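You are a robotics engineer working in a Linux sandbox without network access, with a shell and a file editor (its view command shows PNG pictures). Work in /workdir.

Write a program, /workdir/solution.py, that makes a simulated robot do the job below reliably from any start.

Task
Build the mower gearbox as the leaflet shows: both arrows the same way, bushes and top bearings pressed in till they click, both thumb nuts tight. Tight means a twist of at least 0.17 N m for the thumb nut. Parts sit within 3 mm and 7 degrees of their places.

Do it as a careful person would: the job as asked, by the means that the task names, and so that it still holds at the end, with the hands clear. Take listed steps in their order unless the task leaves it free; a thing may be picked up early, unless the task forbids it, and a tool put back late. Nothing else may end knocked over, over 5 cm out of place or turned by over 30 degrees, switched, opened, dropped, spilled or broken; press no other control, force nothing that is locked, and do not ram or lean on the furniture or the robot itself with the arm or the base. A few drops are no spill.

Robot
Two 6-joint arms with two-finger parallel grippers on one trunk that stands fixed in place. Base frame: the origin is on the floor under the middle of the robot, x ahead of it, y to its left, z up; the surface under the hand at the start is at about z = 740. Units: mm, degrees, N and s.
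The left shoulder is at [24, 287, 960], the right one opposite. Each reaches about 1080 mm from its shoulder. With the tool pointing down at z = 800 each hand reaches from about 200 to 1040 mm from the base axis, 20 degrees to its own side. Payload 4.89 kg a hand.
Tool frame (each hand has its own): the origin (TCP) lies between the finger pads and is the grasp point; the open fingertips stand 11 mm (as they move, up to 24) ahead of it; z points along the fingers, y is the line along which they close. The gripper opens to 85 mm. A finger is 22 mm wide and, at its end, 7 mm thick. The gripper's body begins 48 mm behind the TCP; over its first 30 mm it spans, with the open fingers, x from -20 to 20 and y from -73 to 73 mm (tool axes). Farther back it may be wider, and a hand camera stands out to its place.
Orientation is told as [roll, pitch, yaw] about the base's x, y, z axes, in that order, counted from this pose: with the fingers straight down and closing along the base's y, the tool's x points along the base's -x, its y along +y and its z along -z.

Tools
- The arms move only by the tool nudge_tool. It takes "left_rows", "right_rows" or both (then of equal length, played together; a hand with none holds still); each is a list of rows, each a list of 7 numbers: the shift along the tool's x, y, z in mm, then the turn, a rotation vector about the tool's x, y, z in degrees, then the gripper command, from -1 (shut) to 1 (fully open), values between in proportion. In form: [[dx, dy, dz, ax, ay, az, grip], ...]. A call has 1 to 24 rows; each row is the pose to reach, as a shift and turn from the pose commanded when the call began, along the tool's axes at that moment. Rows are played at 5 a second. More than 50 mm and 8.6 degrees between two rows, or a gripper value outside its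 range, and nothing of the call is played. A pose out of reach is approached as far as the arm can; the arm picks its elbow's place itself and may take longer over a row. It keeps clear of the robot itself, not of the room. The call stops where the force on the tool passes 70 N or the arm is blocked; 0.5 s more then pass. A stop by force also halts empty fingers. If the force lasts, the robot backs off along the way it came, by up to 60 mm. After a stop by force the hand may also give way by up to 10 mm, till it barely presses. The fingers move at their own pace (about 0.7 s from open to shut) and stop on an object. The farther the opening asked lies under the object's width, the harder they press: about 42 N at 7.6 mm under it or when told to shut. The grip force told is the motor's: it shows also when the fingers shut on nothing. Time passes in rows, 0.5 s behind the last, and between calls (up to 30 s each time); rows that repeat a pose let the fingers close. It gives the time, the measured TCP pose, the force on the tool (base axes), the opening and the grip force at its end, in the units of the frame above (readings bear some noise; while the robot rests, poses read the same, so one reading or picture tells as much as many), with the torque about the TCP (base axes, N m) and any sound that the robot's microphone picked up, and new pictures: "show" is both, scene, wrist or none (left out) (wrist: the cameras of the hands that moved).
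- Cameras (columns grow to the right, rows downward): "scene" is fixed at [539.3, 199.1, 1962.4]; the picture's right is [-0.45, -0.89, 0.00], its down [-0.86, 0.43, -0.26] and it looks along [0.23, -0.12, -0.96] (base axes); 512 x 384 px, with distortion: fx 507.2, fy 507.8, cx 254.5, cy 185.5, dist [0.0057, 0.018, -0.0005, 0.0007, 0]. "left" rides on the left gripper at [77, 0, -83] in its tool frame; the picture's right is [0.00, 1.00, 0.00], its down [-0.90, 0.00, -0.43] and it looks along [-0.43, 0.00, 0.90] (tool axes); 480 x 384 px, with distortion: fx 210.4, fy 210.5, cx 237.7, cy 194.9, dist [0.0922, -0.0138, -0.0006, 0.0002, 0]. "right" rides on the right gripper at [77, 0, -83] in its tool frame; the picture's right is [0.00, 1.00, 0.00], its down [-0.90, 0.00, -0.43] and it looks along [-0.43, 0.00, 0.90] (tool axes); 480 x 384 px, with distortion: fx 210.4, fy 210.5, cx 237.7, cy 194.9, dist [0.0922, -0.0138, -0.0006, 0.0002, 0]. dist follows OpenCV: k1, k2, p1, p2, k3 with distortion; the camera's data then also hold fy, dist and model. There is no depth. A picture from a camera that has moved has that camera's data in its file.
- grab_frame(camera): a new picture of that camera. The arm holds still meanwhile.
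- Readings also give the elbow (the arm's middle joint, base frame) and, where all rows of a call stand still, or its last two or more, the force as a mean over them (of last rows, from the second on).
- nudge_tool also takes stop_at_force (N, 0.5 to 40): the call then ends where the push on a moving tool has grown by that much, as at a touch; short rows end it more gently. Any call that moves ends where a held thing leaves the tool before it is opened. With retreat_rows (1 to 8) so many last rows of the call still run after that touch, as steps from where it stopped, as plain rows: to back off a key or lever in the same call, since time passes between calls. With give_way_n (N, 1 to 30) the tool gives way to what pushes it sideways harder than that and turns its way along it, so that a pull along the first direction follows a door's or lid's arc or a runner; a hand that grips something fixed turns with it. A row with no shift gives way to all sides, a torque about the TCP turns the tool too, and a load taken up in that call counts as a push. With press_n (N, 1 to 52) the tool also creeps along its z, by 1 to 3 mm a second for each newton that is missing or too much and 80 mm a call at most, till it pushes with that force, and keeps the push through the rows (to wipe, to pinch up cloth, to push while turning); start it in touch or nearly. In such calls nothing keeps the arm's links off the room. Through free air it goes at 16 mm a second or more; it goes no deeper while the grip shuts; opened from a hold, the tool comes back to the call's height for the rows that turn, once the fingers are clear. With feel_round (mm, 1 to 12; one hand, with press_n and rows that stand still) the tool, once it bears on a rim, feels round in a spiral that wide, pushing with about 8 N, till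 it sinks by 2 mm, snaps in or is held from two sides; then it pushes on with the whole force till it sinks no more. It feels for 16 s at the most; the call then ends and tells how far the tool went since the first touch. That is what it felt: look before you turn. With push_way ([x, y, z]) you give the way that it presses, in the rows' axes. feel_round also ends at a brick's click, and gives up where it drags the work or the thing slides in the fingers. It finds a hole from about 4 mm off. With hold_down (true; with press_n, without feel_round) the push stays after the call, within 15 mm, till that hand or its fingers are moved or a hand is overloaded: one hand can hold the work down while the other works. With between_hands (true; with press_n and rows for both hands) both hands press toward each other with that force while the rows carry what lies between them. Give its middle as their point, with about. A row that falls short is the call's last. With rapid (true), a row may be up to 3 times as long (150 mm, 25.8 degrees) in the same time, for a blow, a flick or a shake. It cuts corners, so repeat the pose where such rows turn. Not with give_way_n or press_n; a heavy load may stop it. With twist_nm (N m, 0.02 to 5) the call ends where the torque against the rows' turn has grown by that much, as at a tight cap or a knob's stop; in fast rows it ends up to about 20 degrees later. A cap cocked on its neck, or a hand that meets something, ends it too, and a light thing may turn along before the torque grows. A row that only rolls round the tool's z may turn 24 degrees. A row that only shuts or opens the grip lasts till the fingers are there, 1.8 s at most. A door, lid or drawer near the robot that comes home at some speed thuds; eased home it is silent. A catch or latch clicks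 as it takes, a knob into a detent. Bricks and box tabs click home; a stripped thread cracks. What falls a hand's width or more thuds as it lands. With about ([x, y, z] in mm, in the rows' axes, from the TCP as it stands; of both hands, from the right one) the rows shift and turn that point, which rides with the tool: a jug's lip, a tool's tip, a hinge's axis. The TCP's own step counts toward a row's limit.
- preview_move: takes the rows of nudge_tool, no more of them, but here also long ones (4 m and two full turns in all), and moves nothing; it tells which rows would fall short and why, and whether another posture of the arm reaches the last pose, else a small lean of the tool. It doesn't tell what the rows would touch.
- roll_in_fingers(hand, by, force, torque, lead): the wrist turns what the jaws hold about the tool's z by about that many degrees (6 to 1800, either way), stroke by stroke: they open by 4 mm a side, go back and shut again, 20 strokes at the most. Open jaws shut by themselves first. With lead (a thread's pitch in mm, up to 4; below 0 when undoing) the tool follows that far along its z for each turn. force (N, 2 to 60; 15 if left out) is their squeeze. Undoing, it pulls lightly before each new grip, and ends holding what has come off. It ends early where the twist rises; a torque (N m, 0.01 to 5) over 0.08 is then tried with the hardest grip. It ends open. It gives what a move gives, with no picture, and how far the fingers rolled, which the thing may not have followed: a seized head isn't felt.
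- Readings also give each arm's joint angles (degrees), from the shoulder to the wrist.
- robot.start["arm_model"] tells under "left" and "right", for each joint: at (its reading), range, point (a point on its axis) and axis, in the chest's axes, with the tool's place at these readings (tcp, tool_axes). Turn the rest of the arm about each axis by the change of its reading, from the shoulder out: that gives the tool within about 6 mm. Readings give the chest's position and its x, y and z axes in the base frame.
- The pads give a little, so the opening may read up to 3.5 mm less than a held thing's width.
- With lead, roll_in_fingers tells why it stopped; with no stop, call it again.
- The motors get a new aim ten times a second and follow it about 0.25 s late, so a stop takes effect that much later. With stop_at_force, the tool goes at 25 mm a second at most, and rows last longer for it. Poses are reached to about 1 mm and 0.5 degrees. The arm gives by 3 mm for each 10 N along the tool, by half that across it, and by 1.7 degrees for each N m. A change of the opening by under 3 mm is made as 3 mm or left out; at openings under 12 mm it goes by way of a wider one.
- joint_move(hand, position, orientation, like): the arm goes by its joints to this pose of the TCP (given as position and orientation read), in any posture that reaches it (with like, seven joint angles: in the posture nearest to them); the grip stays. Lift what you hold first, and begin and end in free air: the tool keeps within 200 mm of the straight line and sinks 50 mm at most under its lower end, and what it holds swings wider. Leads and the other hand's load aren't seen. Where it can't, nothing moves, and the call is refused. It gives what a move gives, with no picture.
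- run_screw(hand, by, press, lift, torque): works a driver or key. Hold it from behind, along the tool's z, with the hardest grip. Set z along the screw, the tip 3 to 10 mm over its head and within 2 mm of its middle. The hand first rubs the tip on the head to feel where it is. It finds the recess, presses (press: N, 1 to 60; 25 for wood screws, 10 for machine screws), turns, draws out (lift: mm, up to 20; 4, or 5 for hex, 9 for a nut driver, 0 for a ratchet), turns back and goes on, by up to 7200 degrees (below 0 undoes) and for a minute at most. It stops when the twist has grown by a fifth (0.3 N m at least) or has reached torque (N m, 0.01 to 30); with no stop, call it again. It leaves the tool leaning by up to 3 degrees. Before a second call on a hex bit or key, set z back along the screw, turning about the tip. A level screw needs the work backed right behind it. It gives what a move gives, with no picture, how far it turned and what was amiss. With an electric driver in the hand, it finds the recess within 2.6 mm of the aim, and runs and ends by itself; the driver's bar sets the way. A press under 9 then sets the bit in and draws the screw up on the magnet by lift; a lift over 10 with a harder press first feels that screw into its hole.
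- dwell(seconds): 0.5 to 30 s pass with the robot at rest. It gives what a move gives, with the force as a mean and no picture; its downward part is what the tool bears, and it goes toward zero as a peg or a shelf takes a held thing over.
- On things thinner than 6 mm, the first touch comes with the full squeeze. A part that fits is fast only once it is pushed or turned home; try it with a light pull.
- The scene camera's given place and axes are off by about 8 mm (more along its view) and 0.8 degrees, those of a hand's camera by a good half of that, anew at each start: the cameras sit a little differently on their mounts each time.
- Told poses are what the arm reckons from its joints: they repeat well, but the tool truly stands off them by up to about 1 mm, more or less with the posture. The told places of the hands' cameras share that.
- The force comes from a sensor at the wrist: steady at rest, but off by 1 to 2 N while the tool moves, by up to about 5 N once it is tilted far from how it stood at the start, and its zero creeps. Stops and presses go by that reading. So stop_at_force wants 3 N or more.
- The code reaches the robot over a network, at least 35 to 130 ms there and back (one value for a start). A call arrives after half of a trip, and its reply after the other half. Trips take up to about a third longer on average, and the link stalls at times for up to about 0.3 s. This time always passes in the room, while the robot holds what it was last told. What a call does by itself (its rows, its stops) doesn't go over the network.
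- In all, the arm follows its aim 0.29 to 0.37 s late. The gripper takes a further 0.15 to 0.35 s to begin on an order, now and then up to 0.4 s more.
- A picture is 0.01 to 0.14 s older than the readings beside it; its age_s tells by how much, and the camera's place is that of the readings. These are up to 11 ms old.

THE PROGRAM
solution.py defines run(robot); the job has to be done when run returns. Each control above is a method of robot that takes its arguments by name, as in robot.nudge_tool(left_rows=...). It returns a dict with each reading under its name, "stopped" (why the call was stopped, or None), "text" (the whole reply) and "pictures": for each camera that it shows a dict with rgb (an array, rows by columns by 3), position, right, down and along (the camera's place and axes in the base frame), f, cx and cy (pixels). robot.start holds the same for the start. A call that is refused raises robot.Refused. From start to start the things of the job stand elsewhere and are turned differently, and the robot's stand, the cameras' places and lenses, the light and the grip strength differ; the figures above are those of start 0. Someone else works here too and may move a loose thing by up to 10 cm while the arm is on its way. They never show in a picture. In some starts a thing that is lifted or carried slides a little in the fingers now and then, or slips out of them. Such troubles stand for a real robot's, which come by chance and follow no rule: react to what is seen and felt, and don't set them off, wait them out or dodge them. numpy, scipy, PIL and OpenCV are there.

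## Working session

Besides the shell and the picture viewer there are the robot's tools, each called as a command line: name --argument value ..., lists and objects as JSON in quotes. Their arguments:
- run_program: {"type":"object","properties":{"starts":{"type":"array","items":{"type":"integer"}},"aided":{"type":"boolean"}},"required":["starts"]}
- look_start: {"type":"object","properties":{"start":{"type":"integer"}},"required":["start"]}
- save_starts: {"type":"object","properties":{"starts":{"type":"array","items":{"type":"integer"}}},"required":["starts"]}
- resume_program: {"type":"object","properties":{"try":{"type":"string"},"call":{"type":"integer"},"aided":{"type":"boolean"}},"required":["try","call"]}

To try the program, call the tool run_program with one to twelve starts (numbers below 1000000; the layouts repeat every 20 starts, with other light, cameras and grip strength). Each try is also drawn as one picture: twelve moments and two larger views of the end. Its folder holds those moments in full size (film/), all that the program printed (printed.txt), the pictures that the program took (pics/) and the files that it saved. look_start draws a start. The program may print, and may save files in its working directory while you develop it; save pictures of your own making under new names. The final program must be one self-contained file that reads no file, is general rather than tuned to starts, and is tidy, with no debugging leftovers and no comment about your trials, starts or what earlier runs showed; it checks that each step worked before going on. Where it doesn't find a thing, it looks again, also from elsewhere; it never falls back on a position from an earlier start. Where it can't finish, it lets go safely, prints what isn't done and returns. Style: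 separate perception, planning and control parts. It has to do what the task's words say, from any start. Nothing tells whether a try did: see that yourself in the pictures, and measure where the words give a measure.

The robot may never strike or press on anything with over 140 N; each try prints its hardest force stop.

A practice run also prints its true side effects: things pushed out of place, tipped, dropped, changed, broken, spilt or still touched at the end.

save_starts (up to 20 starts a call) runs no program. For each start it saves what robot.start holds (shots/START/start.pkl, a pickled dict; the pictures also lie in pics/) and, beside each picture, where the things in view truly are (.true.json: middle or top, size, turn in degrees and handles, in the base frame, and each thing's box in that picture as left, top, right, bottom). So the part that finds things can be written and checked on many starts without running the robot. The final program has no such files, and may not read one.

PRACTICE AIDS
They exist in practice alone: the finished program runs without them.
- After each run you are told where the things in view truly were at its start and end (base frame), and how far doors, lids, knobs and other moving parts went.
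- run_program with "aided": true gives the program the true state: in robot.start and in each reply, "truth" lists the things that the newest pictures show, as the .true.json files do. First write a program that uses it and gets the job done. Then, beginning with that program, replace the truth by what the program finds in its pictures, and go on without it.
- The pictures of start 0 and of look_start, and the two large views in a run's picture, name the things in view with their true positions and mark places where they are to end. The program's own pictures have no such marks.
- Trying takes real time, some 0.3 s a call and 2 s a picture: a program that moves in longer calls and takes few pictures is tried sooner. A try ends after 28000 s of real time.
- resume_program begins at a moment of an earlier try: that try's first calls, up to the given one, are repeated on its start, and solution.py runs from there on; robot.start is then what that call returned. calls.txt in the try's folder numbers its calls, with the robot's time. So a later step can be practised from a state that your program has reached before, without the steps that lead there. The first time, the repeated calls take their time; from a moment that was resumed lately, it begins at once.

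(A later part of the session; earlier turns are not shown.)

View /workdir/runs/002_start4/pics/000_scene.png

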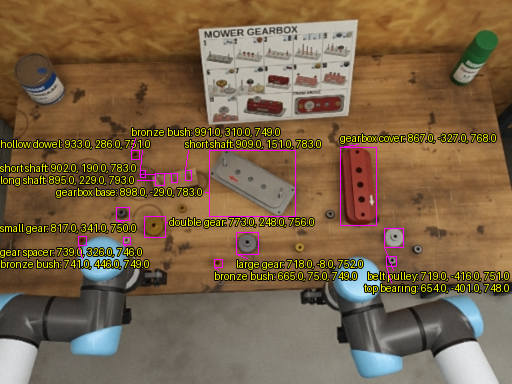

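```bash
mkdir -p /workdir/dev; cd /workdir; cat > dev/xlib.py <<'E'
import numpy as np, cv2, pickle, time
from scipy.spatial.transform import Rotation as Rot
np.set_printoptions(suppress=True, precision=2, linewidth=200)
R0 = np.diag([-1.0, 1.0, -1.0])
def rot_of(rpy): return Rot.from_euler('xyz', rpy, degrees=True).as_matrix() @ R0
def rpy_of(R): return Rot.from_matrix(R @ R0).as_euler('xyz', degrees=True)
def ori(yaw=0, tilt=0):
    return Rot.from_euler('z', yaw, degrees=True).as_matrix() @ Rot.from_euler('y', -tilt, degrees=True).as_matrix() @ R0
class X:
    def __init__(s, robot):
        s.r = robot; s.last = robot.start; s.grip = {'left': 1.0, 'right': 1.0}; s.log = []
    def pose(s, h): return np.array(s.last[h + '_position'], float), rot_of(s.last[h + '_orientation'])
    def call(s, name, **kw):
        r = getattr(s.r, name)(**kw)
        if 'left_position' in r: s.last = r
        return r
    def move(s, h, p, R=None, grip=None, step=40, astep=8, hold=0, **kw):
        p0, Ra = s.pose(h)
        if R is None: R = Ra
        if grip is not None: s.grip[h] = grip
        p = np.array(p, float)
        d = p - p0; w = Rot.from_matrix(Ra.T @ R).as_rotvec(degrees=True)
        n = int(max(1, np.ceil(np.linalg.norm(d) / step), np.ceil(np.linalg.norm(w) / astep)))
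        if n + hold > 24:
            f = 20 / n
            s.move(h, p0 + d * f, Ra @ Rot.from_rotvec(w * f, degrees=True).as_matrix(), step=step, astep=astep)
            return s.move(h, p, R, step=step, astep=astep, hold=hold, **kw)
        rows = [[*(Ra.T @ d * k / n), *(w * k / n), s.grip[h]] for k in range(1, n + 1)]
        rows += [rows[-1]] * hold
        rows = [[float(v) for v in r] for r in rows]
        r = s.call('nudge_tool', **{h + '_rows': rows}, **kw)
        p1, R1 = s.pose(h)
        print('move', h, p, '->', p1 - p, Rot.from_matrix(R1 @ R.T).as_rotvec(degrees=True), 'F', r[h + '_wrist_force'], 'w', r[h + '_grip_width'], r[h + '_grasp_force'], 'q', r[h + '_joint angles'], r['stopped'], 't', r['clock'])
        return r
    def snap(s, cam, tag):
        r = s.call('grab_frame', camera=cam)
        s.log.append((tag, cam, r, dict(s.last)))
        return r
    def look(s, h, target, dist, yaw=0, tilt=0, tag=''):
        R = ori(yaw, tilt)
        along = R @ np.array([-0.43, 0, 0.903])
        p = np.array(target) - along * dist - R @ np.array([77, 0, -83.])
        s.move(h, p, R, hold=1)
        return s.snap(h, tag)
    def save(s): pickle.dump(s.log, open('log.pkl', 'wb'))
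def ray(pic, u, v):
    K = np.array([[pic['f'], 0, pic['cx']], [0, pic['fy'], pic['cy']], [0, 0, 1]])
    x, y = cv2.undistortPoints(np.array([[[u, v]]], float), K, np.array(pic['dist'], float))[0, 0]
    return x * np.array(pic['right']) + y * np.array(pic['down']) + np.array(pic['along'])
def onplane(pic, u, v, z):
    d = ray(pic, u, v); o = np.array(pic['position']); return o + d * (z - o[2]) / d[2]
E
python3 - <<'E'
import sys; sys.path.insert(0,'/workdir/dev')
from xlib import *
p=pickle.load(open('/workdir/shots/0/start.pkl','rb'))['pictures']['scene']
for uv,z in [((103,151),740),((253,85),740),((42,49),940),((42,49),1000),((285,228),752),((332,218),752),((372,222),756),((227,143),756),((287,131),760),((295,145),760),((304,159),760),((276,113),760),((313,173),760)]:
    print(uv,onplane(p,*uv,z))
E
```

```text
(103, 151) [1090.78  353.11  740.  ]
(253, 85) [1083.34  -70.21  740.  ]
(42, 49) [1286.34  358.27  940.  ]
(42, 49) [1242.5   348.93 1000.  ]
(285, 228) [705.29  33.04 752.  ]
(332, 218) [675.76 -80.36 752.  ]
(372, 222) [ 623.29 -160.92  756.  ]
(227, 143) [962.79  63.65 756.  ]
(287, 131) [922.04 -85.54 760.  ]
(295, 145) [879.82 -86.07 760.  ]
(304, 159) [837.12 -88.82 760.  ]
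(276, 113) [978.1 -83.2 760. ]
(313, 173) [795.06 -91.52 760.  ]
```

```bash
cd /workdir; cat > dev/x1.py <<'E'
def run(robot):
    import os, sys
    print(os.getcwd(), os.listdir('.'), [a for a in dir(robot) if not a.startswith('_')])
    x = X(robot)
    r = x.move('left', [650, 200, 1050], hold=1)
    print(r)
    r = x.snap('left', 'a'); print({k: v for k, v in r.items() if k != 'pictures'})
    r = robot.preview_move(left_rows=[[-400, 0, 200, 0, 0, 0, 1]]); print(r)
    for z, xx in [(940, 1192), (850, 1145)]:
        for y in (270, 140, 10):
            x.look('left', [xx, y, z], 175, yaw=-10, tilt=45 if z > 900 else 30, tag='leaf')
    x.move('left', [750, 300, 950], ori(0, 0))
    x.look('left', [759, 596, 752], 150, tag='large')
    x.look('left', [717, 454, 756], 150, tag='double')
    x.look('left', [634, 340, 750], 140, tag='small')
    x.look('left', [719, 308, 750], 140, tag='dowel')
    x.look('left', [620, 157, 750], 140, tag='spacer')
    x.look('left', [741, 119, 750], 140, tag='bush')
    x.look('left', [705, 33, 750], 140, tag='nut')
    x.move('left', [750, 200, 950], ori(0, 0))
    x.look('left', [893, 179, 800], 180, tag='rack', tilt=10)
    x.move('left', [600, 400, 1000], ori(0, 0))
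    x.look('right', [744, -326, 751], 150, tag='pulley')
    x.look('right', [736, -237, 751], 140, tag='bearing')
    x.move('right', [750, -200, 950], ori(0, 0))
    x.look('right', [918, -306, 790], 190, tag='cover')
    x.look('right', [877, -93, 770], 210, tag='base')
    x.look('right', [877, -93, 770], 210, tag='base', yaw=70)
    x.save()
E
cat dev/xlib.py dev/x1.py > solution.py
```

```text
(no output)
```

run_program --starts '[0]' --aided true

```text
start 0: the program ran to its end; ended at 49 s after 45 calls; force stops 0; side effects: none; picture: runs/003_start0/film.png
truly, at the start (base frame, mm): gearbox base middle [877.0, -93.0, 783.0], turned 3.0 degrees; long shaft middle [873.0, 214.0, 793.0], turned -61.0 degrees; short shaft middle [893.0, 179.0, 783.0], turned -61.0 degrees; short shaft middle [912.0, 144.0, 783.0], turned -61.0 degrees; gear spacer middle [620.0, 157.0, 746.0], turned -111.0 degrees; large gear middle [759.0, 596.0, 752.0], turned -103.0 degrees; double gear middle [717.0, 454.0, 756.0], turned 126.0 degrees; small gear middle [634.0, 340.0, 750.0], turned 124.0 degrees; gearbox cover middle [918.0, -306.0, 768.0], turned 166.0 degrees; hollow dowel middle [719.0, 308.0, 751.0], turned -96.0 degrees; hollow dowel middle [979.0, 263.0, 751.0], turned -133.0 degrees; belt pulley middle [744.0, -326.0, 751.0], turned -168.0 degrees; bronze bush middle [916.0, 6.0, 749.0], turned -116.0 degrees; bronze bush middle [645.0, 90.0, 749.0], turned 92.0 degrees; bronze bush middle [741.0, 119.0, 749.0], turned 80.0 degrees; top bearing middle [736.0, -237.0, 748.0], turned 147.0 degrees
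truly, at the end (base frame, mm): gearbox base middle [877.0, -93.0, 783.0], turned 3.0 degrees; long shaft middle [873.0, 214.0, 793.0], turned -61.0 degrees; short shaft middle [893.0, 179.0, 783.0], turned -61.0 degrees; short shaft middle [912.0, 144.0, 783.0], turned -61.0 degrees; gear spacer middle [620.0, 157.0, 746.0], turned -111.0 degrees; large gear middle [759.0, 596.0, 752.0], turned -103.0 degrees; double gear middle [717.0, 454.0, 756.0], turned 126.0 degrees; small gear middle [634.0, 340.0, 750.0], turned 124.0 degrees; gearbox cover middle [918.0, -306.0, 768.0], turned 166.0 degrees; hollow dowel middle [719.0, 308.0, 751.0], turned -96.0 degrees; hollow dowel middle [979.0, 263.0, 751.0], turned -133.0 degrees; belt pulley middle [744.0, -326.0, 751.0], turned -168.0 degrees; bronze bush middle [916.0, 6.0, 749.0], turned -116.0 degrees; bronze bush middle [645.0, 90.0, 749.0], turned 92.0 degrees; bronze bush middle [741.0, 119.0, 749.0], turned 80.0 degrees; top bearing middle [736.0, -237.0, 748.0], turned 147.0 degrees
45] -> [0.   1.   0.95] [ 0.   0.3 -0.1] F [0.2, -0.5, 0.3] w 85.2 0.1 q [-24.5, 44.2, 0.0, 79.5, 123.3, 90.1, -24.6] None t 17.1
move left [729.5  454.   808.45] -> [ 0.   -0.8  -0.75] [-0.  -0.3 -0.1] F [0.7, -0.6, 0.2] w 85.2 0.1 q [-14.4, 36.8, 0.0, 93.0, 130.1, 90.0, -14.5] None t 19.0
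move left [650.8  340.   793.42] -> [ 0.4  -0.1   0.38] [ 0.2  0.2 -0.1] F [1.1, -0.2, -0.1] w 85.2 0.2 q [-5.2, 30.8, 0.0, 106.7, 137.4, 90.2, -5.3] None t 20.9
move left [735.8  308.   793.42] -> [ 0.4   0.2  -0.92] [ 0.  -0.1  0.4] F [0.4, -0.2, -0.3] w 85.2 0.1 q [-1.9, 39.7, 0.0, 90.3, 130.1, 90.0, -1.5] None t 22.7
move left [636.8  157.   793.42] -> [-1.    0.4   0.38] [ 0.  -0.1  0. ] F [-0.2, 0.1, -1.1] w 85.2 0.0 q [12.3, 34.2, 0.0, 100.4, 134.8, 90.0, 12.2] None t 24.8
move left [757.8  119.   793.42] -> [ 0.   -0.4  -0.12] [0.  0.1 0. ] F [-0.3, 0.4, 0.9] w 85.2 0.1 q [13.2, 48.1, 0.0, 74.0, 122.0, 90.0, 13.2] None t 26.7
move left [721.8   33.   793.42] -> [-0.5   0.5   0.18] [ 0.1  0.1 -0. ] F [0.0, -0.2, 0.1] w 85.2 0.1 q [20.2, 48.8, 0.0, 72.5, 121.2, 90.0, 20.2] None t 28.5
move left [750. 200. 950.] -> [ 0.5  0.9 -0.6] [-0.3 -0.1 -0.1] F [0.3, -0.6, 0.8] w 85.2 0.0 q [6.9, 34.1, 0.0, 73.8, 108.0, 89.7, 6.8] None t 30.6
move left [878.79 179.   878.26] -> [ 0.01 -1.    0.04] [0.  0.1 0. ] F [-0.4, 0.2, 0.1] w 85.2 0.0 q [7.8, 51.5, 0.0, 57.0, 118.4, 91.3, 7.7] None t 32.4
move left [ 600.  400. 1000.] -> [ 0.4 -0.3  0. ] [-0.  -0.4 -0.2] F [-0.3, -0.5, 0.2] w 85.2 0.1 q [-12.3, 7.6, 0.0, 103.3, 111.3, 89.9, -12.4] None t 35.3
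move right [ 756.5  -326.    803.45] -> [ 0.1  -0.2   0.25] [0. 0. 0.] F [-0.3, -0.1, 0.9] w 85.2 0.1 q [-3.3, 40.8, 0.0, 86.4, 127.1, 90.0, -3.3] None t 37.7
move right [ 752.8  -237.    794.42] -> [-0.4   0.2  -0.22] [-0.1  0.   0. ] F [0.6, -0.5, 0.2] w 85.2 0.0 q [4.1, 43.0, 0.0, 83.9, 126.8, 90.1, 4.1] None t 39.5
move right [ 750. -200.  950.] -> [-0.1 -0.3  0.6] [0. 0. 0.] F [0.1, 0.0, 0.0] w 85.2 0.0 q [7.0, 34.1, 0.0, 73.7, 107.8, 90.1, 7.1] None t 41.4
move right [ 913.3  -306.    878.57] -> [-0.1  -0.4  -0.97] [0. 0. 0.] F [0.0, 0.1, 0.2] w 85.2 0.0 q [-1.4, 58.8, 0.0, 40.2, 98.9, 90.0, -1.3] None t 43.6
move right [863.7  -93.   876.63] -> [0.7  0.3  0.57] [-0.1  0.   0. ] F [-0.1, -0.6, -0.1] w 85.2 0.1 q [13.3, 60.4, 0.0, 37.1, 97.5, 90.1, 13.3] None t 46.1
move right [ 872.45 -105.5   876.63] -> [ 0.05 -0.3   0.47] [0.03 0.09 0.  ] F [0.1, 0.4, 0.2] w 85.2 0.0 q [12.3, 61.0, 0.0, 35.8, 96.8, 89.9, -57.7] None t 49.0
```

```bash
cd /workdir; ls runs/003_start0 runs/003_start0/pics runs/003_start0/film; head -c 6000 runs/003_start0/printed.txt; head -20 runs/003_start0/calls.txt | cut -c1-300
```

```text
runs/003_start0:
calls.txt
film
film.png
log.pkl
pics
printed.txt
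solution.py

runs/003_start0/film:
00_0s.png
01_6s.png
02_11s.png
03_11s.png
04_17s.png
05_23s.png
06_28s.png
07_35s.png
08_41s.png
09_41s.png
10_49s.png
11_49s.png

runs/003_start0/pics:
000_left.json
000_left.png
000_right.json
000_right.png
000_scene.json
000_scene.png
002_left.json
002_left.png
006_left.json
006_left.png
008_left.json
008_left.png
010_left.json
010_left.png
012_left.json
012_left.png
014_left.json
014_left.png
017_left.json
017_left.png
021_left.json
021_left.png
023_left.json
023_left.png
025_left.json
025_left.png
028_left.json
028_left.png
030_left.json
030_left.png
032_left.json
032_left.png
035_left.json
035_left.png
038_left.json
038_left.png
042_right.json
042_right.png
044_right.json
044_right.png
048_right.json
048_right.png
050_right.json
050_right.png
053_right.json
053_right.png
/workdir/runs/003_start0 ['.link', 'solution.py', 'printed.txt', 'pics'] ['Refused', 'start']
move left [ 650.  200. 1050.] -> [0.2 0.1 0. ] [0.  0.1 0. ] F [-0.8, -0.1, 0.0] w 85.2 0.0 q [8.1, 17.9, 0.0, 82.8, 100.6, 90.0, 8.1] None t 1.8
{'stopped': None, 'text': "clock: 1.8\nleft_position: [650.2, 200.1, 1050.0]\nleft_orientation: [0.0, 0.1, 0.0]\nleft_wrist_force: [-0.8, -0.1, 0.0]\nleft_moment: [-0.01, -0.12, 0.02]\nleft_grip_width: 85.2\nleft_grasp_force: 0.0\nleft_joint angles: [8.1, 17.9, 0.0, 82.8, 100.6, 90.0, 8.1]\nleft_elbow: [188.1, 395.0, 1365.0]\nright_position: [634.4, -296.0, 1034.2]\nright_orientation: [0.0, 0.0, 0.0]\nright_wrist_force: [-0.4, 0.2, 0.2]\nright_moment: [-0.04, -0.07, 0.0]\nright_grip_width: 85.2\nright_grasp_force: 0.0\nright_joint angles: [-1.0, 12.6, 0.0, 92.0, 104.6, 90.0, -1.0]\nright_elbow: [153.0, -415.1, 1375.1]\nleft joints allow a turn about the tool's z of: [180.0, -160.0]\nchest position: [-0.0, -0.1, 960.0]\nchest axes: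 [[1.0, 0.0, 0.0001], [0.0, 1.0, 0.0], [-0.0001, 0.0, 1.0]]", 'clock': 1.8, 'left_position': [650.2, 200.1, 1050.0], 'left_orientation': [0.0, 0.1, 0.0], 'left_wrist_force': [-0.8, -0.1, 0.0], 'left_moment': [-0.01, -0.12, 0.02], 'left_grip_width': 85.2, 'left_grasp_force': 0.0, 'left_joint angles': [8.1, 17.9, 0.0, 82.8, 100.6, 90.0, 8.1], 'left_elbow': [188.1, 395.0, 1365.0], 'right_position': [634.4, -296.0, 1034.2], 'right_orientation': [0.0, 0.0, 0.0], 'right_wrist_force': [-0.4, 0.2, 0.2], 'right_moment': [-0.04, -0.07, 0.0], 'right_grip_width': 85.2, 'right_grasp_force': 0.0, 'right_joint angles': [-1.0, 12.6, 0.0, 92.0, 104.6, 90.0, -1.0], 'right_elbow': [153.0, -415.1, 1375.1], "left joints allow a turn about the tool's z of": [180.0, -160.0], 'chest position': [-0.0, -0.1, 960.0], 'chest axes': [[1.0, 0.0, 0.0001], [0.0, 1.0, 0.0], [-0.0001, 0.0, 1.0]], 'truth': [{'name': 'gearbox base', 'centre': [877.0, -93.0, 783.0], 'size': [244.0, 100.0, 87.0], 'yaw': 3.0, 'tilt': 0, 'foot_top_z': [740.0, 827.0]}, {'name': 'long shaft', 'centre': [873.0, 214.0, 793.0], 'size': [10.0, 10.0, 94.0], 'yaw': -61.0, 'tilt': 0, 'foot_top_z': [746.0, 840.0]}, {'name': 'short shaft', 'centre': [893.0, 179.0, 783.0], 'size': [10.0, 10.0, 74.0], 'yaw': -61.0, 'tilt': 0, 'foot_top_z': [746.0, 820.0]}, {'name': 'short shaft', 'centre': [912.0, 144.0, 783.0], 'size': [10.0, 10.0, 74.0], 'yaw': -61.0, 'tilt': 0, 'foot_top_z': [746.0, 820.0]}, {'name': 'gear spacer', 'centre': [620.0, 157.0, 746.0], 'size': [18.0, 17.0, 12.0], 'yaw': -111.0, 'tilt': 0, 'foot_top_z': [740.0, 752.0]}, {'name': 'large gear', 'centre': [759.0, 596.0, 752.0], 'size': [59.0, 60.0, 23.0], 'yaw': -103.0, 'tilt': 0, 'foot_top_z': [740.0, 763.0]}, {'name': 'double gear', 'centre': [717.0, 454.0, 756.0], 'size': [60.0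, 59.0, 32.0], 'yaw': 126.0, 'tilt': 0, 'foot_top_z': [740.0, 772.0]}, {'name': 'small gear', 'centre': [634.0, 340.0, 750.0], 'size': [34.0, 34.0, 20.0], 'yaw': 124.0, 'tilt': 0, 'foot_top_z': [740.0, 760.0]}, {'name': 'gearbox cover', 'centre': [918.0, -306.0, 768.0], 'size': [212.0, 80.0, 56.0], 'yaw': 166.0, 'tilt': 0, 'foot_top_z': [740.0, 796.0]}, {'name': 'hollow dowel', 'centre': [719.0, 308.0, 751.0], 'size': [12.0, 12.0, 22.0], 'yaw': -96.0, 'tilt': 0, 'foot_top_z': [740.0, 762.0]}, {'name': 'hollow dowel', 'centre': [979.0, 263.0, 751.0], 'size': [12.0, 12.0, 22.0], 'yaw': -133.0, 'tilt': 0, 'foot_top_z': [740.0, 762.0]}, {'name': 'belt pulley', 'centre': [744.0, -326.0, 751.0], 'size': [50.0, 50.0, 23.0], 'yaw': -168.0, 'tilt': 0, 'foot_top_z': [740.0, 763.0]}, {'name': 'bronze bush', 'centre': [916.0, 6.0, 749.0], 'size': [22.0, 21.0, 18.0], 'yaw': -116.0, 'tilt': 0, 'foot_top_z': [740.0, 758.0]}, {'name': 'bronze bush', 'centre': [645.0, 90.0, 749.0], 'size': [22.0, 21.0, 18.0], 'yaw': 92.0, 'tilt': 0, 'foot_top_z': [740.0, 758.0]}, {'name': 'bronze bush', 'centre': [741.0, 119.0, 749.0], 'size': [22.0, 21.0, 18.0], 'yaw': 80.0, 'tilt': 0, 'foot_top_z': [740.0, 758.0]}, {'name': 'top bearing', 'centre': [736.0, -237.0, 748.0], 'size': [25.0, 24.0, 16.0], 'yaw': 147.0, 'tilt': 0, 'foot_top_z': [740.0, 756.0]}], 'pictures': {}}
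{'stopped': None, 'text': 'taken', 'taken': '', 'truth': [{'name': 'gearbox base', 'centre': [877.0, -93.0, 783.0], 'size': [244.0, 100.0, 87.0], 'yaw': 3.0, 'tilt': 0, 'foot_top_z': [740.0, 827.0]}, {'name': 'long shaft', 'centre': [873.0, 214.0, 793.0], 'size': [10.0, 10.0, 94.0], 'yaw': -61.0, 'tilt': 0, 'foot_top_z': [746.0, 840.0]}, {'name': 'short shaft', 'centre': [893.0, 179.0, 783.0], 'size': [10.0, 10.0, 74.0], 'yaw': -61.0, 'tilt': 0, 'foot_top_z': [746.0, 820.0]}, {'name': 'short shaft', 'centre': [912.0, 144.0, 783.0], 'size': [10.0, 10.0, 74.0], 'yaw': -61.0, 'tilt': 0, 'foot_top_z': [746.0, 820.0]}, {'name': 'gear spacer', 'centre': [620.0, 157.0, 746.0], 'size': [18.0, 17.0, 12.0], 'yaw': -111.0, 'tilt': 0, 'foot_top_z': [740.0, 752.0]}, {'name': 'large gear', 'centre': [759.0, 596.0, 752.0], 'size': [59.0, 60.0, 23.0], 'yaw': -103.0, 'tilt': 0, 'foot_top_z': [740.0, 763.0]}, {'name': 'double gear', 'centre': [717.0, 454.0, 756.0], 'size': [60.0, 59.0, 32.0], 'yaw': 126.0, 'tilt': 0, 'foot_top_z': [740.0, 772.0]}, {'name': 'small gear', 'centre': [634.0, 340.0, 750.0], 'size': [34.0, 34.0, 20.0], 'yaw': 124.0, 'tilt': 0, 'foot_top_z': [740.0, 760.0]}, {'name': 'gearbox cover', 'centre': [918.0, -306.0, 768.0], 'size': [212.0, 80.0, 56.0], 'yaw': 166.0, 'tilt': 0, 'foot_top_z': [740.0, 796.0]}, {'name': 'hollow dowel', 'centre': [719.0, 308.0, 751.0], 'size': [12.0, 12.0, 22.0], 'yaw': -96.0, 'tilt': 0, 'foot_top_z': [740.0, 762.0]}, {'name': 'hollow dowel', 'centre': [979.0, 263.0, 751.0], 'size': [12.0, 12.0, 22.0], 'yaw': -133.0, 'tilt': 0, 'foot_top_z': [740.0, 762.0]}, {'name': 'belt pulley', 'centre': [744.0, -326.0, 751.0], 'size': [50.0, 50.0, 23.0], 'yaw': -168.0, 'tilt': 0, 'foot_top_z': [740.0, 763.0]}, {'name': 'bronze bush', 'centre': [916.0,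 6.0, 749.0], 'size': [22.0, 21.0, 18.0], 'yaw': -116.01 1.8 s nudge_tool
2 1.9 s grab_frame
3 2.0 s preview_move
4 5.6 s nudge_tool
5 5.7 s grab_frame
6 6.7 s nudge_tool
7 6.8 s grab_frame
8 7.8 s nudge_tool
9 8.0 s grab_frame
10 9.0 s nudge_tool
11 9.1 s grab_frame
12 10.1 s nudge_tool
13 10.2 s grab_frame
14 11.4 s nudge_tool
15 11.5 s grab_frame
16 14.3 s nudge_tool
17 17.1 s nudge_tool
18 17.2 s grab_frame
19 19.0 s nudge_tool
20 19.1 s grab_frame
```

View /workdir/runs/003_start0/film.png

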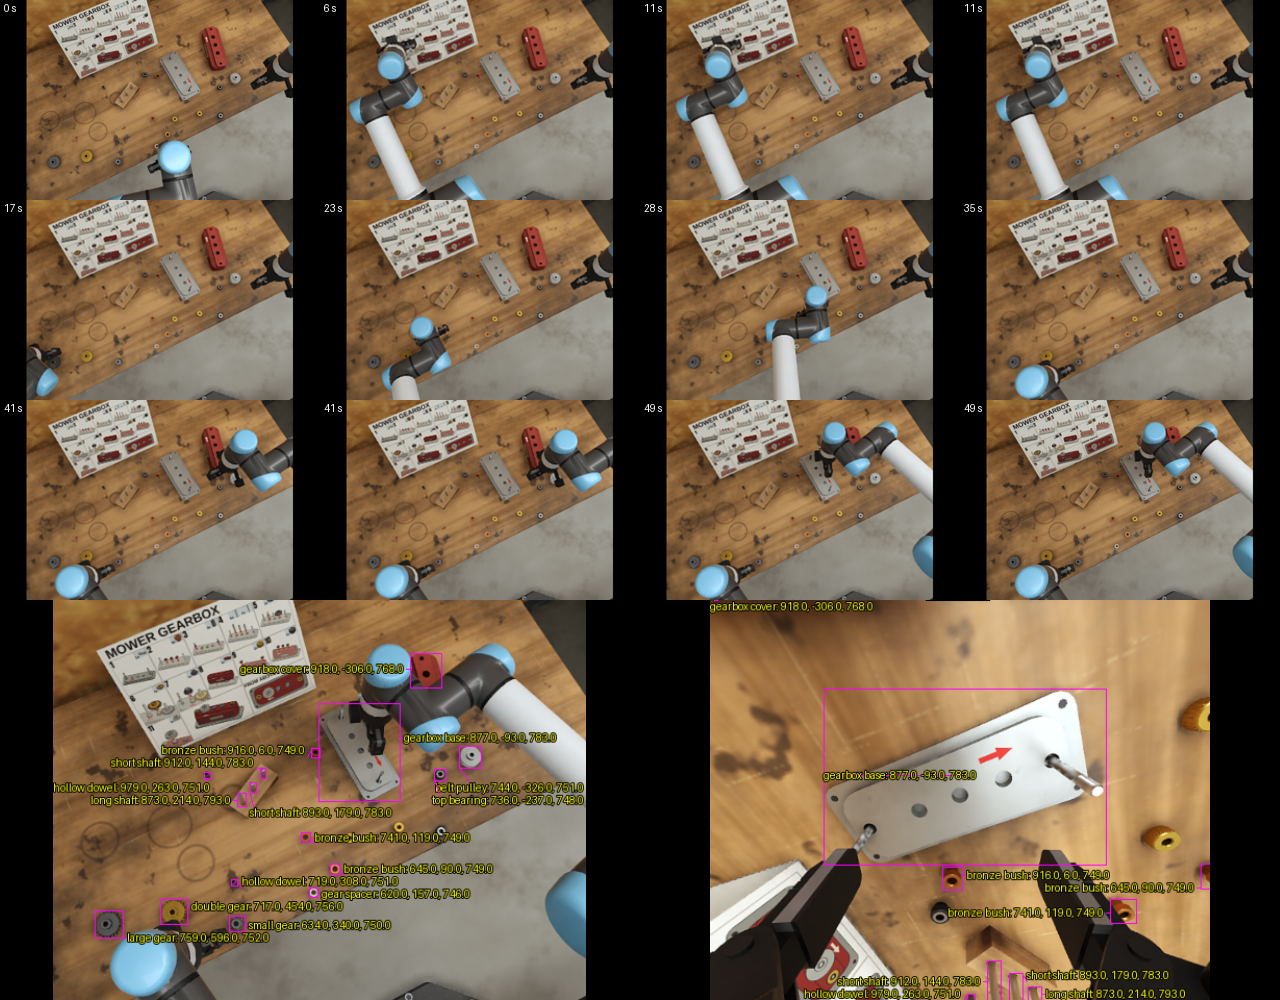

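```bash
cd /workdir; grep -a -o "{'stopped': None, 'text': \"\?'\?[^t][^}]\{0,600\}" runs/003_start0/printed.txt | sed -n 2p | cut -c1-700; sed -n 5p runs/003_start0/printed.txt | cut -c1-900; python3 - <<'E'
import pickle,cv2,numpy as np
L=pickle.load(open('runs/003_start0/log.pkl','rb'))
print([(t,c) for t,c,_,_ in L])
ims=[cv2.resize(r['pictures'][c]['rgb'][::-1,::-1,::-1],None,fx=1.6,fy=1.6,interpolation=cv2.INTER_CUBIC) for t,c,r,_ in L if t=='leaf']
cv2.imwrite('tmp/a.png',np.vstack([np.hstack([ims[0],ims[2]]),np.hstack([ims[3],ims[5]])]))
ims=[r['pictures'][c]['rgb'][:,:,::-1] for t,c,r,_ in L if t not in('leaf','a')]
ims+= [ims[0]*0]*(15-len(ims))
cv2.imwrite('tmp/b.png',np.vstack([np.hstack(ims[i*3:i*3+3]) for i in range(3)]))
cv2.imwrite('tmp/c.png',np.vstack([np.hstack(ims[9:11]),np.hstack(ims[11:13])]))
E
```

```text
{'stopped': None, 'text': 'taken', 'taken': '', 'truth': [{'name': 'gearbox base', 'centre': [877.0, -93.0, 783.0], 'size': [244.0, 100.0, 87.0], 'yaw': 3.0, 'tilt': 0, 'foot_top_z': [740.0, 827.0]
{'stopped': None, 'text': 'left hand would fall short: row 1 (row 1: joint 3 at its end (1 is at the shoulder); short by 124.0 mm and 0.0 degrees; no clear posture reaches the last pose from here)', 'left hand would fall short': 'row 1 (row 1: joint 3 at its end (1 is at the shoulder); short by 124.0 mm and 0.0 degrees; no clear posture reaches the last pose from here)', 'truth': [{'name': 'gearbox base', 'centre': [877.0, -93.0, 783.0], 'size': [244.0, 100.0, 87.0], 'yaw': 3.0, 'tilt': 0, 'foot_top_z': [740.0, 827.0]}, {'name': 'long shaft', 'centre': [873.0, 214.0, 793.0], 'size': [10.0, 10.0, 94.0], 'yaw': -61.0, 'tilt': 0, 'foot_top_z': [746.0, 840.0]}, {'name': 'short shaft', 'centre': [893.0, 179.0, 783.0], 'size': [10.0, 10.0, 74.0], 'yaw': -61.0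, 'tilt': 0, 'foot_top_z': [746.0, 820.0]}, {'name': 'short shaft', 'centre': [912.0, 144.0, 783.0], 'size': [10.0, 10.0, 74.0], 'yaw': -
[('a', 'left'), ('leaf', 'left'), ('leaf', 'left'), ('leaf', 'left'), ('leaf', 'left'), ('leaf', 'left'), ('leaf', 'left'), ('large', 'left'), ('double', 'left'), ('small', 'left'), ('dowel', 'left'), ('spacer', 'left'), ('bush', 'left'), ('nut', 'left'), ('rack', 'left'), ('pulley', 'right'), ('bearing', 'right'), ('cover', 'right'), ('base', 'right'), ('base', 'right')]
```

View /workdir/tmp/a.png

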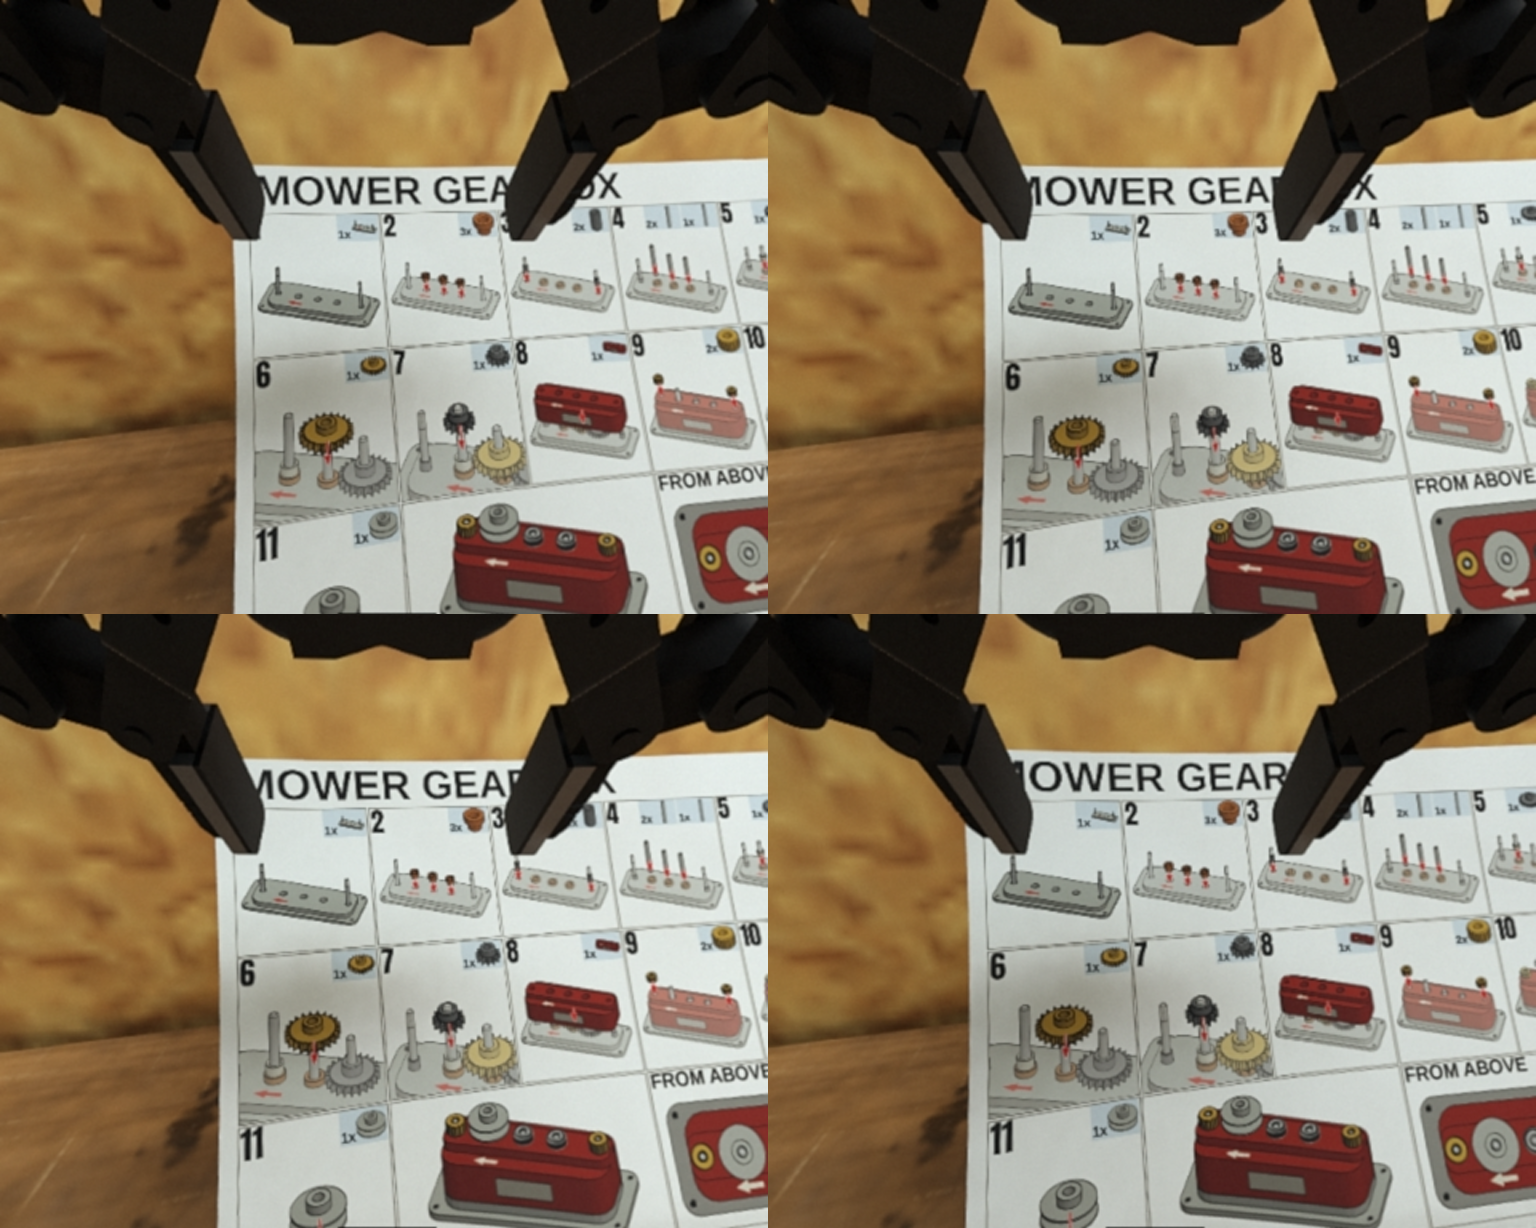

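View /workdir/tmp/b.png

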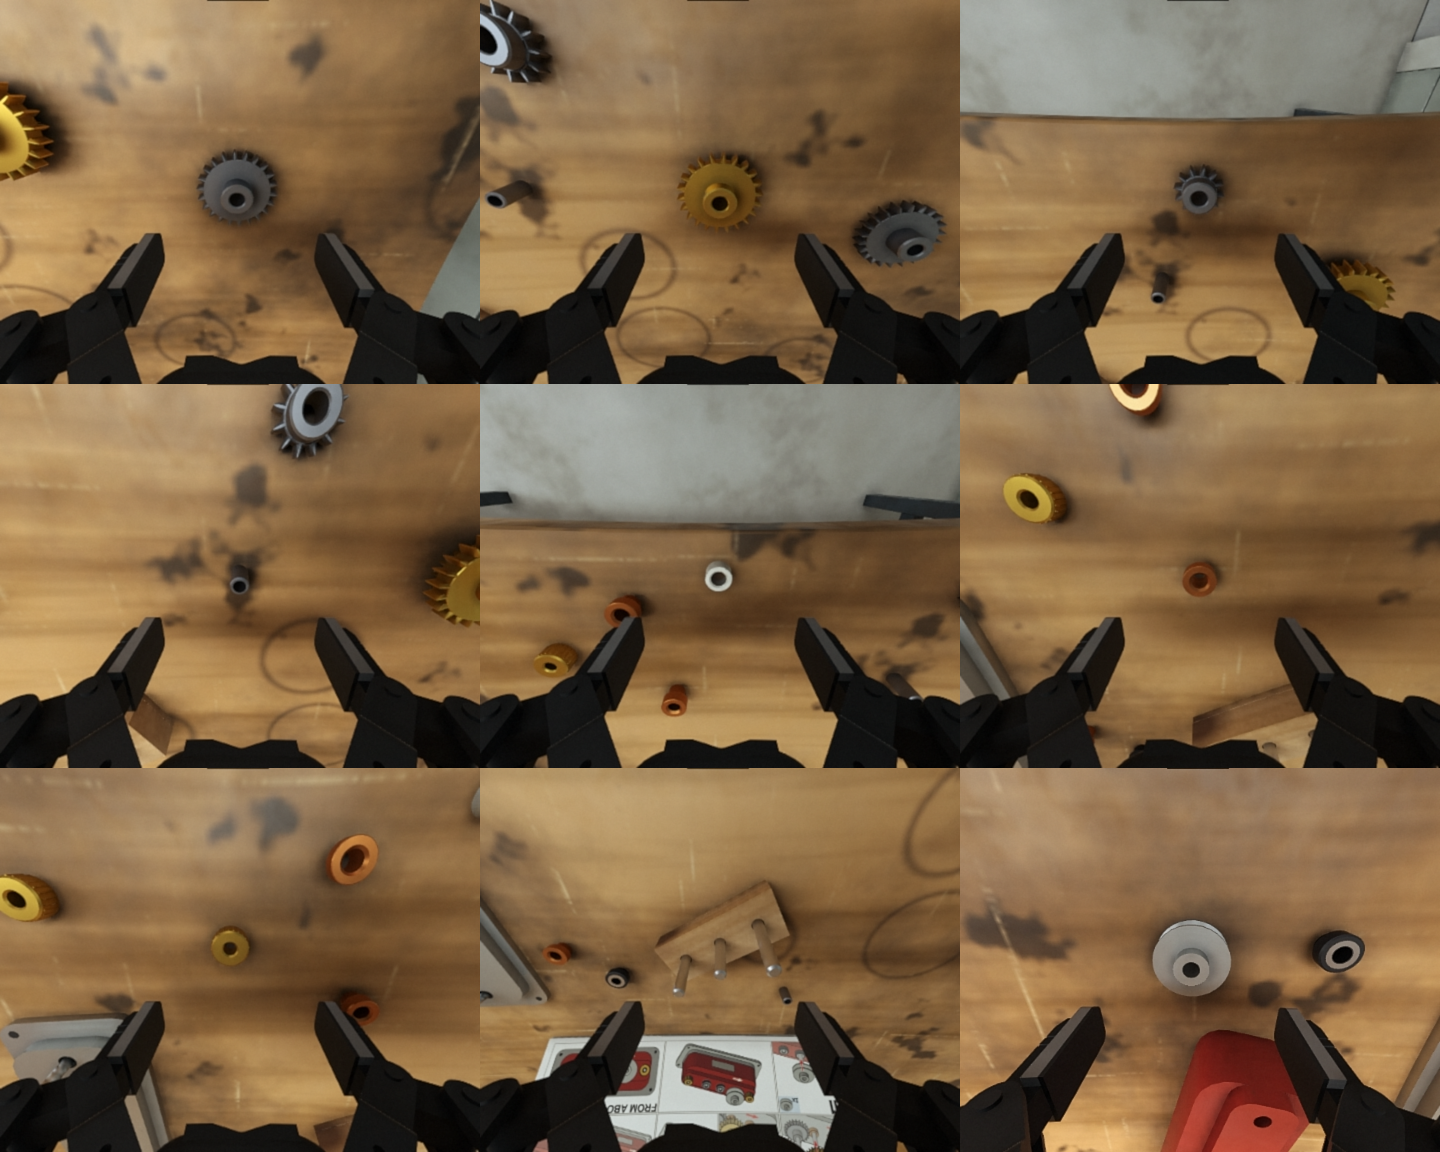

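View /workdir/tmp/c.png

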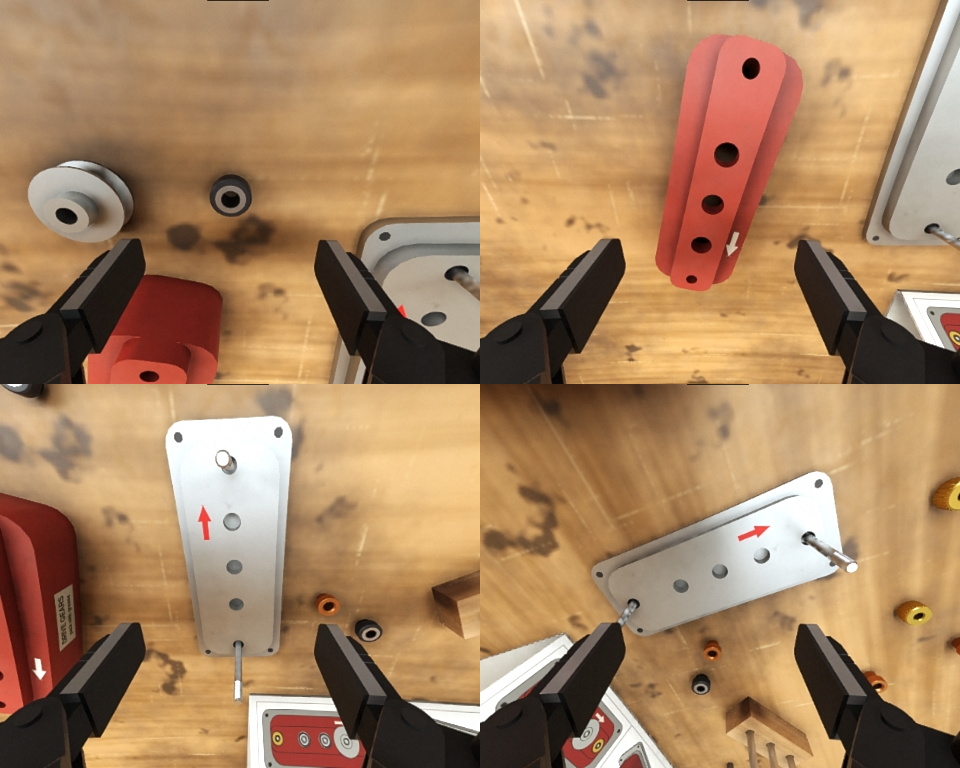

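```bash
cd /workdir; cat > dev/x2.py <<'E'
def run(robot):
    x = X(robot)
    # small moves
    P = np.array([780., -60, 900]); 
    x.move('left', [600, 450, 1000], ori(0, 0))
    for k in range(4): x.move('right', P, ori(0, 0), hold=0)
    r = x.call('dwell', seconds=1); print(r['right_position'], r['right_orientation'])
    for d in ([0.3, 0, 0], [0.6, 0, 0], [0.9, 0, 0], [0.9, .3, 0], [0.9, .6, 0], [0.6, .6, 0], [0.3, .6, 0], [0, 0, -10], [0, 0, -10], [0, 0, -20], [0, 0, -30]):
        x.move('right', P + d)
    # calibration views of the base
    C = np.array([850, -93, 760.])
    for yaw, dist, tilt in [(0, 200, 0), (60, 200, 0), (120, 200, 0), (170, 200, 0), (90, 170, 0), (30, 170, 0), (-45, 200, 0), (-90, 200, 0), (-140, 200, 0), (-60, 250, -15), (0, 200, 15), (90, 200, -20)]:
        x.look('right', C, dist, yaw=yaw, tilt=tilt, tag='base')
    x.move('right', [780, -200, 950], ori(0, 0))
    for yaw, dist, tilt in [(0, 190, 0), (60, 190, 0), (90, 190, 15), (-60, 190, 0), (-100, 190, 15)]:
        x.look('right', [905, -306, 785], dist, yaw=yaw, tilt=tilt, tag='cover')
    x.move('right', [700, -200, 900], ori(0, 0))
    for name, c in [('pulley', [744, -326, 751]), ('bearing', [736, -237, 750]), ('nut', [676, -80, 750])]:
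        for yaw, dist, tilt in [(0, 135, 0), (60, 150, 20), (-40, 140, -20)]:
            x.look('right', c, dist, yaw=yaw, tilt=tilt, tag=name)
        x.move('right', [700, -200, 900], ori(0, 0))
    # fingers
    x.move('right', [700, -450, 800], ori(0, 0))
    for g in (1, 0.5, 0, -0.5, -1):
        x.move('right', [700, -450, 790], ori(0, 0), grip=g, hold=6)
        x.snap('right', 'finger')
        x.move('right', [700, -450, 772])
        r = x.move('right', [700, -450, 740], stop_at_force=4, step=2)
        print(r['text'] if g == 1 else r['right_position'])
        r = x.call('dwell', seconds=0.5); print(r['right_position'], r['right_wrist_force'])
    x.move('right', [700, -450, 900], grip=1)
    # one gripper seen by the other
    x.move('right', [650, -150, 950], ori(0, 0))
    x.look('left', [620, -150, 1020], 300, yaw=-90, tilt=55, tag='hand')
    x.move('right', [650, -150, 950], ori(90, 0)); x.snap('left', 'hand')
    x.move('right', [650, -150, 950], ori(90, 0), grip=-0.4, hold=5); x.snap('left', 'hand')
    x.move('right', [650, -150, 950], ori(-90, 0), grip=-0.4); x.snap('left', 'hand')
    x.move('left', [600, 450, 1000], ori(0, 0))
    # is the base loose?
    x.move('right', [789, -97, 880], ori(0, 0), grip=0)
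    x.move('right', [789, -97, 820])
    x.move('right', [789, -97, 820], grip=-1, hold=6)
    x.snap('right', 'stud')
    r = x.move('right', [769, -97, 820], step=2, stop_at_force=25)
    print(r['text'], r['truth'][0])
    x.move('right', x.pose('right')[0], grip=0, hold=5)
    x.move('right', [769, -97, 900])
    x.save()
E
cat dev/xlib.py dev/x2.py > solution.py
```

```text
(no output)
```

run_program --starts '[0]' --aided true

```text
start 0: the program ran to its end; ended at 178 s after 118 calls; force stops 0; side effects: none; picture: runs/004_start0/film.png
truly, at the start (base frame, mm): gearbox base middle [877.0, -93.0, 783.0], turned 3.0 degrees; long shaft middle [873.0, 214.0, 793.0], turned -61.0 degrees; short shaft middle [893.0, 179.0, 783.0], turned -61.0 degrees; short shaft middle [912.0, 144.0, 783.0], turned -61.0 degrees; gear spacer middle [620.0, 157.0, 746.0], turned -111.0 degrees; large gear middle [759.0, 596.0, 752.0], turned -103.0 degrees; double gear middle [717.0, 454.0, 756.0], turned 126.0 degrees; small gear middle [634.0, 340.0, 750.0], turned 124.0 degrees; gearbox cover middle [918.0, -306.0, 768.0], turned 166.0 degrees; hollow dowel middle [719.0, 308.0, 751.0], turned -96.0 degrees; hollow dowel middle [979.0, 263.0, 751.0], turned -133.0 degrees; belt pulley middle [744.0, -326.0, 751.0], turned -168.0 degrees; bronze bush middle [916.0, 6.0, 749.0], turned -116.0 degrees; bronze bush middle [645.0, 90.0, 749.0], turned 92.0 degrees; bronze bush middle [741.0, 119.0, 749.0], turned 80.0 degrees; top bearing middle [736.0, -237.0, 748.0], turned 147.0 degrees
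truly, at the end (base frame, mm): gearbox base middle [860.0, -95.0, 783.0], turned 2.0 degrees; long shaft middle [873.0, 214.0, 793.0], turned -61.0 degrees; short shaft middle [893.0, 179.0, 783.0], turned -61.0 degrees; short shaft middle [912.0, 144.0, 783.0], turned -61.0 degrees; gear spacer middle [620.0, 157.0, 746.0], turned -111.0 degrees; large gear middle [759.0, 596.0, 752.0], turned -103.0 degrees; double gear middle [717.0, 454.0, 756.0], turned 126.0 degrees; small gear middle [634.0, 340.0, 750.0], turned 124.0 degrees; gearbox cover middle [918.0, -306.0, 768.0], turned 166.0 degrees; hollow dowel middle [719.0, 308.0, 751.0], turned -96.0 degrees; hollow dowel middle [979.0, 263.0, 751.0], turned -133.0 degrees; belt pulley middle [744.0, -326.0, 751.0], turned -168.0 degrees; bronze bush middle [916.0, 6.0, 749.0], turned -116.0 degrees; bronze bush middle [645.0, 90.0, 749.0], turned 92.0 degrees; bronze bush middle [741.0, 119.0, 749.0], turned 80.0 degrees; top bearing middle [736.0, -237.0, 748.0], turned 147.0 degrees
, 35.5, -80.3] None t 151.6
move right [ 650. -150.  950.] -> [-0.1  0.1  0. ] [0.1 0.  0.2] F [-0.5, 0.1, 0.6] w 85.2 0.1 q [12.6, 24.3, 0.0, 89.1, 113.4, 89.9, -77.6] None t 155.0
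move right [ 650. -150.  950.] -> [-0.1  0.1  0.1] [0.1 0.  0.1] F [-0.4, -0.3, 0.5] w 25.2 0.0 q [12.6, 24.3, 0.0, 89.1, 113.4, 89.9, -77.5] None t 157.1
move right [ 650. -150.  950.] -> [-0.2  1.3  0.3] [ -0.15  -0.01 -81.7 ] F [-0.6, -0.3, 0.1] w 25.2 0.0 q [12.8, 24.4, 0.0, 88.8, 113.1, 90.1, -175.5] None t 160.6
move left [ 600.  450. 1000.] -> [ 0.7 -0.4 -0.4] [-0.1 -0.1 -0.1] F [0.9, -0.9, 0.0] w 85.2 0.1 q [-17.5, 7.8, 0.0, 103.0, 110.9, 89.9, -17.6] None t 164.2
move right [789. -97. 880.] -> [-138.7  -51.2   69.7] [  -0.14   -0.16 -171.8 ] F [-0.9, 0.3, 0.4] w 42.5 0.1 q [12.8, 24.5, 0.0, 88.8, 113.2, 90.1, -175.3] None t 165.8
move right [789. -97. 820.] -> [-0.3 -0.2  0.4] [-0.01  0.1   0.  ] F [-0.3, -0.1, 0.5] w 42.5 0.1 q [14.2, 51.1, 0.0, 63.7, 114.5, 90.1, -174.0] None t 167.6
move right [789. -97. 820.] -> [0.  0.8 0. ] [ 0.11 -0.08 -0.  ] F [-0.6, 0.1, 0.9] w 7.7 41.9 q [14.3, 51.2, 0.0, 63.6, 114.6, 90.0, -173.9] None t 170.4
move right [769. -97. 820.] -> [ 2.3 -0.8  0.2] [-0.25 -0.34  0.1 ] F [7.5, 0.4, 0.6] w 7.7 41.5 q [14.6, 48.7, 0.0, 68.4, 117.3, 90.3, -173.7] None t 173.6
clock: 173.6
left_position: [601.1, 449.4, 999.1]
left_orientation: [0.0, 0.0, -0.1]
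left_wrist_force: [0.5, -0.5, 0.1]
left_moment: [0.05, 0.06, 0.02]
left_grip_width: 85.2
left_grasp_force: 0.0
left_joint angles: [-17.4, 7.9, 0.0, 102.9, 110.9, 90.0, -17.5]
left_elbow: [118.0, 431.0, 1381.0]
right_position: [771.3, -97.8, 820.2]
right_orientation: [0.3, 0.2, -171.7]
right_wrist_force: [7.5, 0.4, 0.6]
right_moment: [0.07, -0.08, 0.03]
right_grip_width: 7.7
right_grasp_force: 41.5
right_joint angles: [14.6, 48.7, 0.0, 68.4, 117.3, 90.3, -173.7]
right_elbow: [367.2, -332.9, 1240.1]
right joints allow a turn about the tool's z of: [340.0, 0.0]
chest position: [0.2, -0.1, 960.0]
chest axes: [[1.0, 0.0, -0.0002], [0.0, 1.0, 0.0], [0.0002, 0.0, 1.0]] {'name': 'gearbox base', 'centre': [860.0, -95.0, 783.0], 'size': [244.0, 100.0, 87.0], 'yaw': 2.0, 'tilt': 0, 'foot_top_z': [740.0, 827.0]}
move right [771.3 -97.8 820.2] -> [0. 0. 0.] [0. 0. 0.] F [0.4, 0.1, 1.0] w 43.2 0.0 q [14.6, 48.8, 0.0, 68.3, 117.3, 90.3, -173.7] None t 176.6
move right [769. -97. 900.] -> [-2.5  0.1 -0.1] [-0.14  0.28 -0.  ] F [-0.7, 0.4, 0.1] w 43.2 0.1 q [14.7, 43.8, 0.0, 64.7, 108.3, 90.3, -173.6] None t 177.8
```

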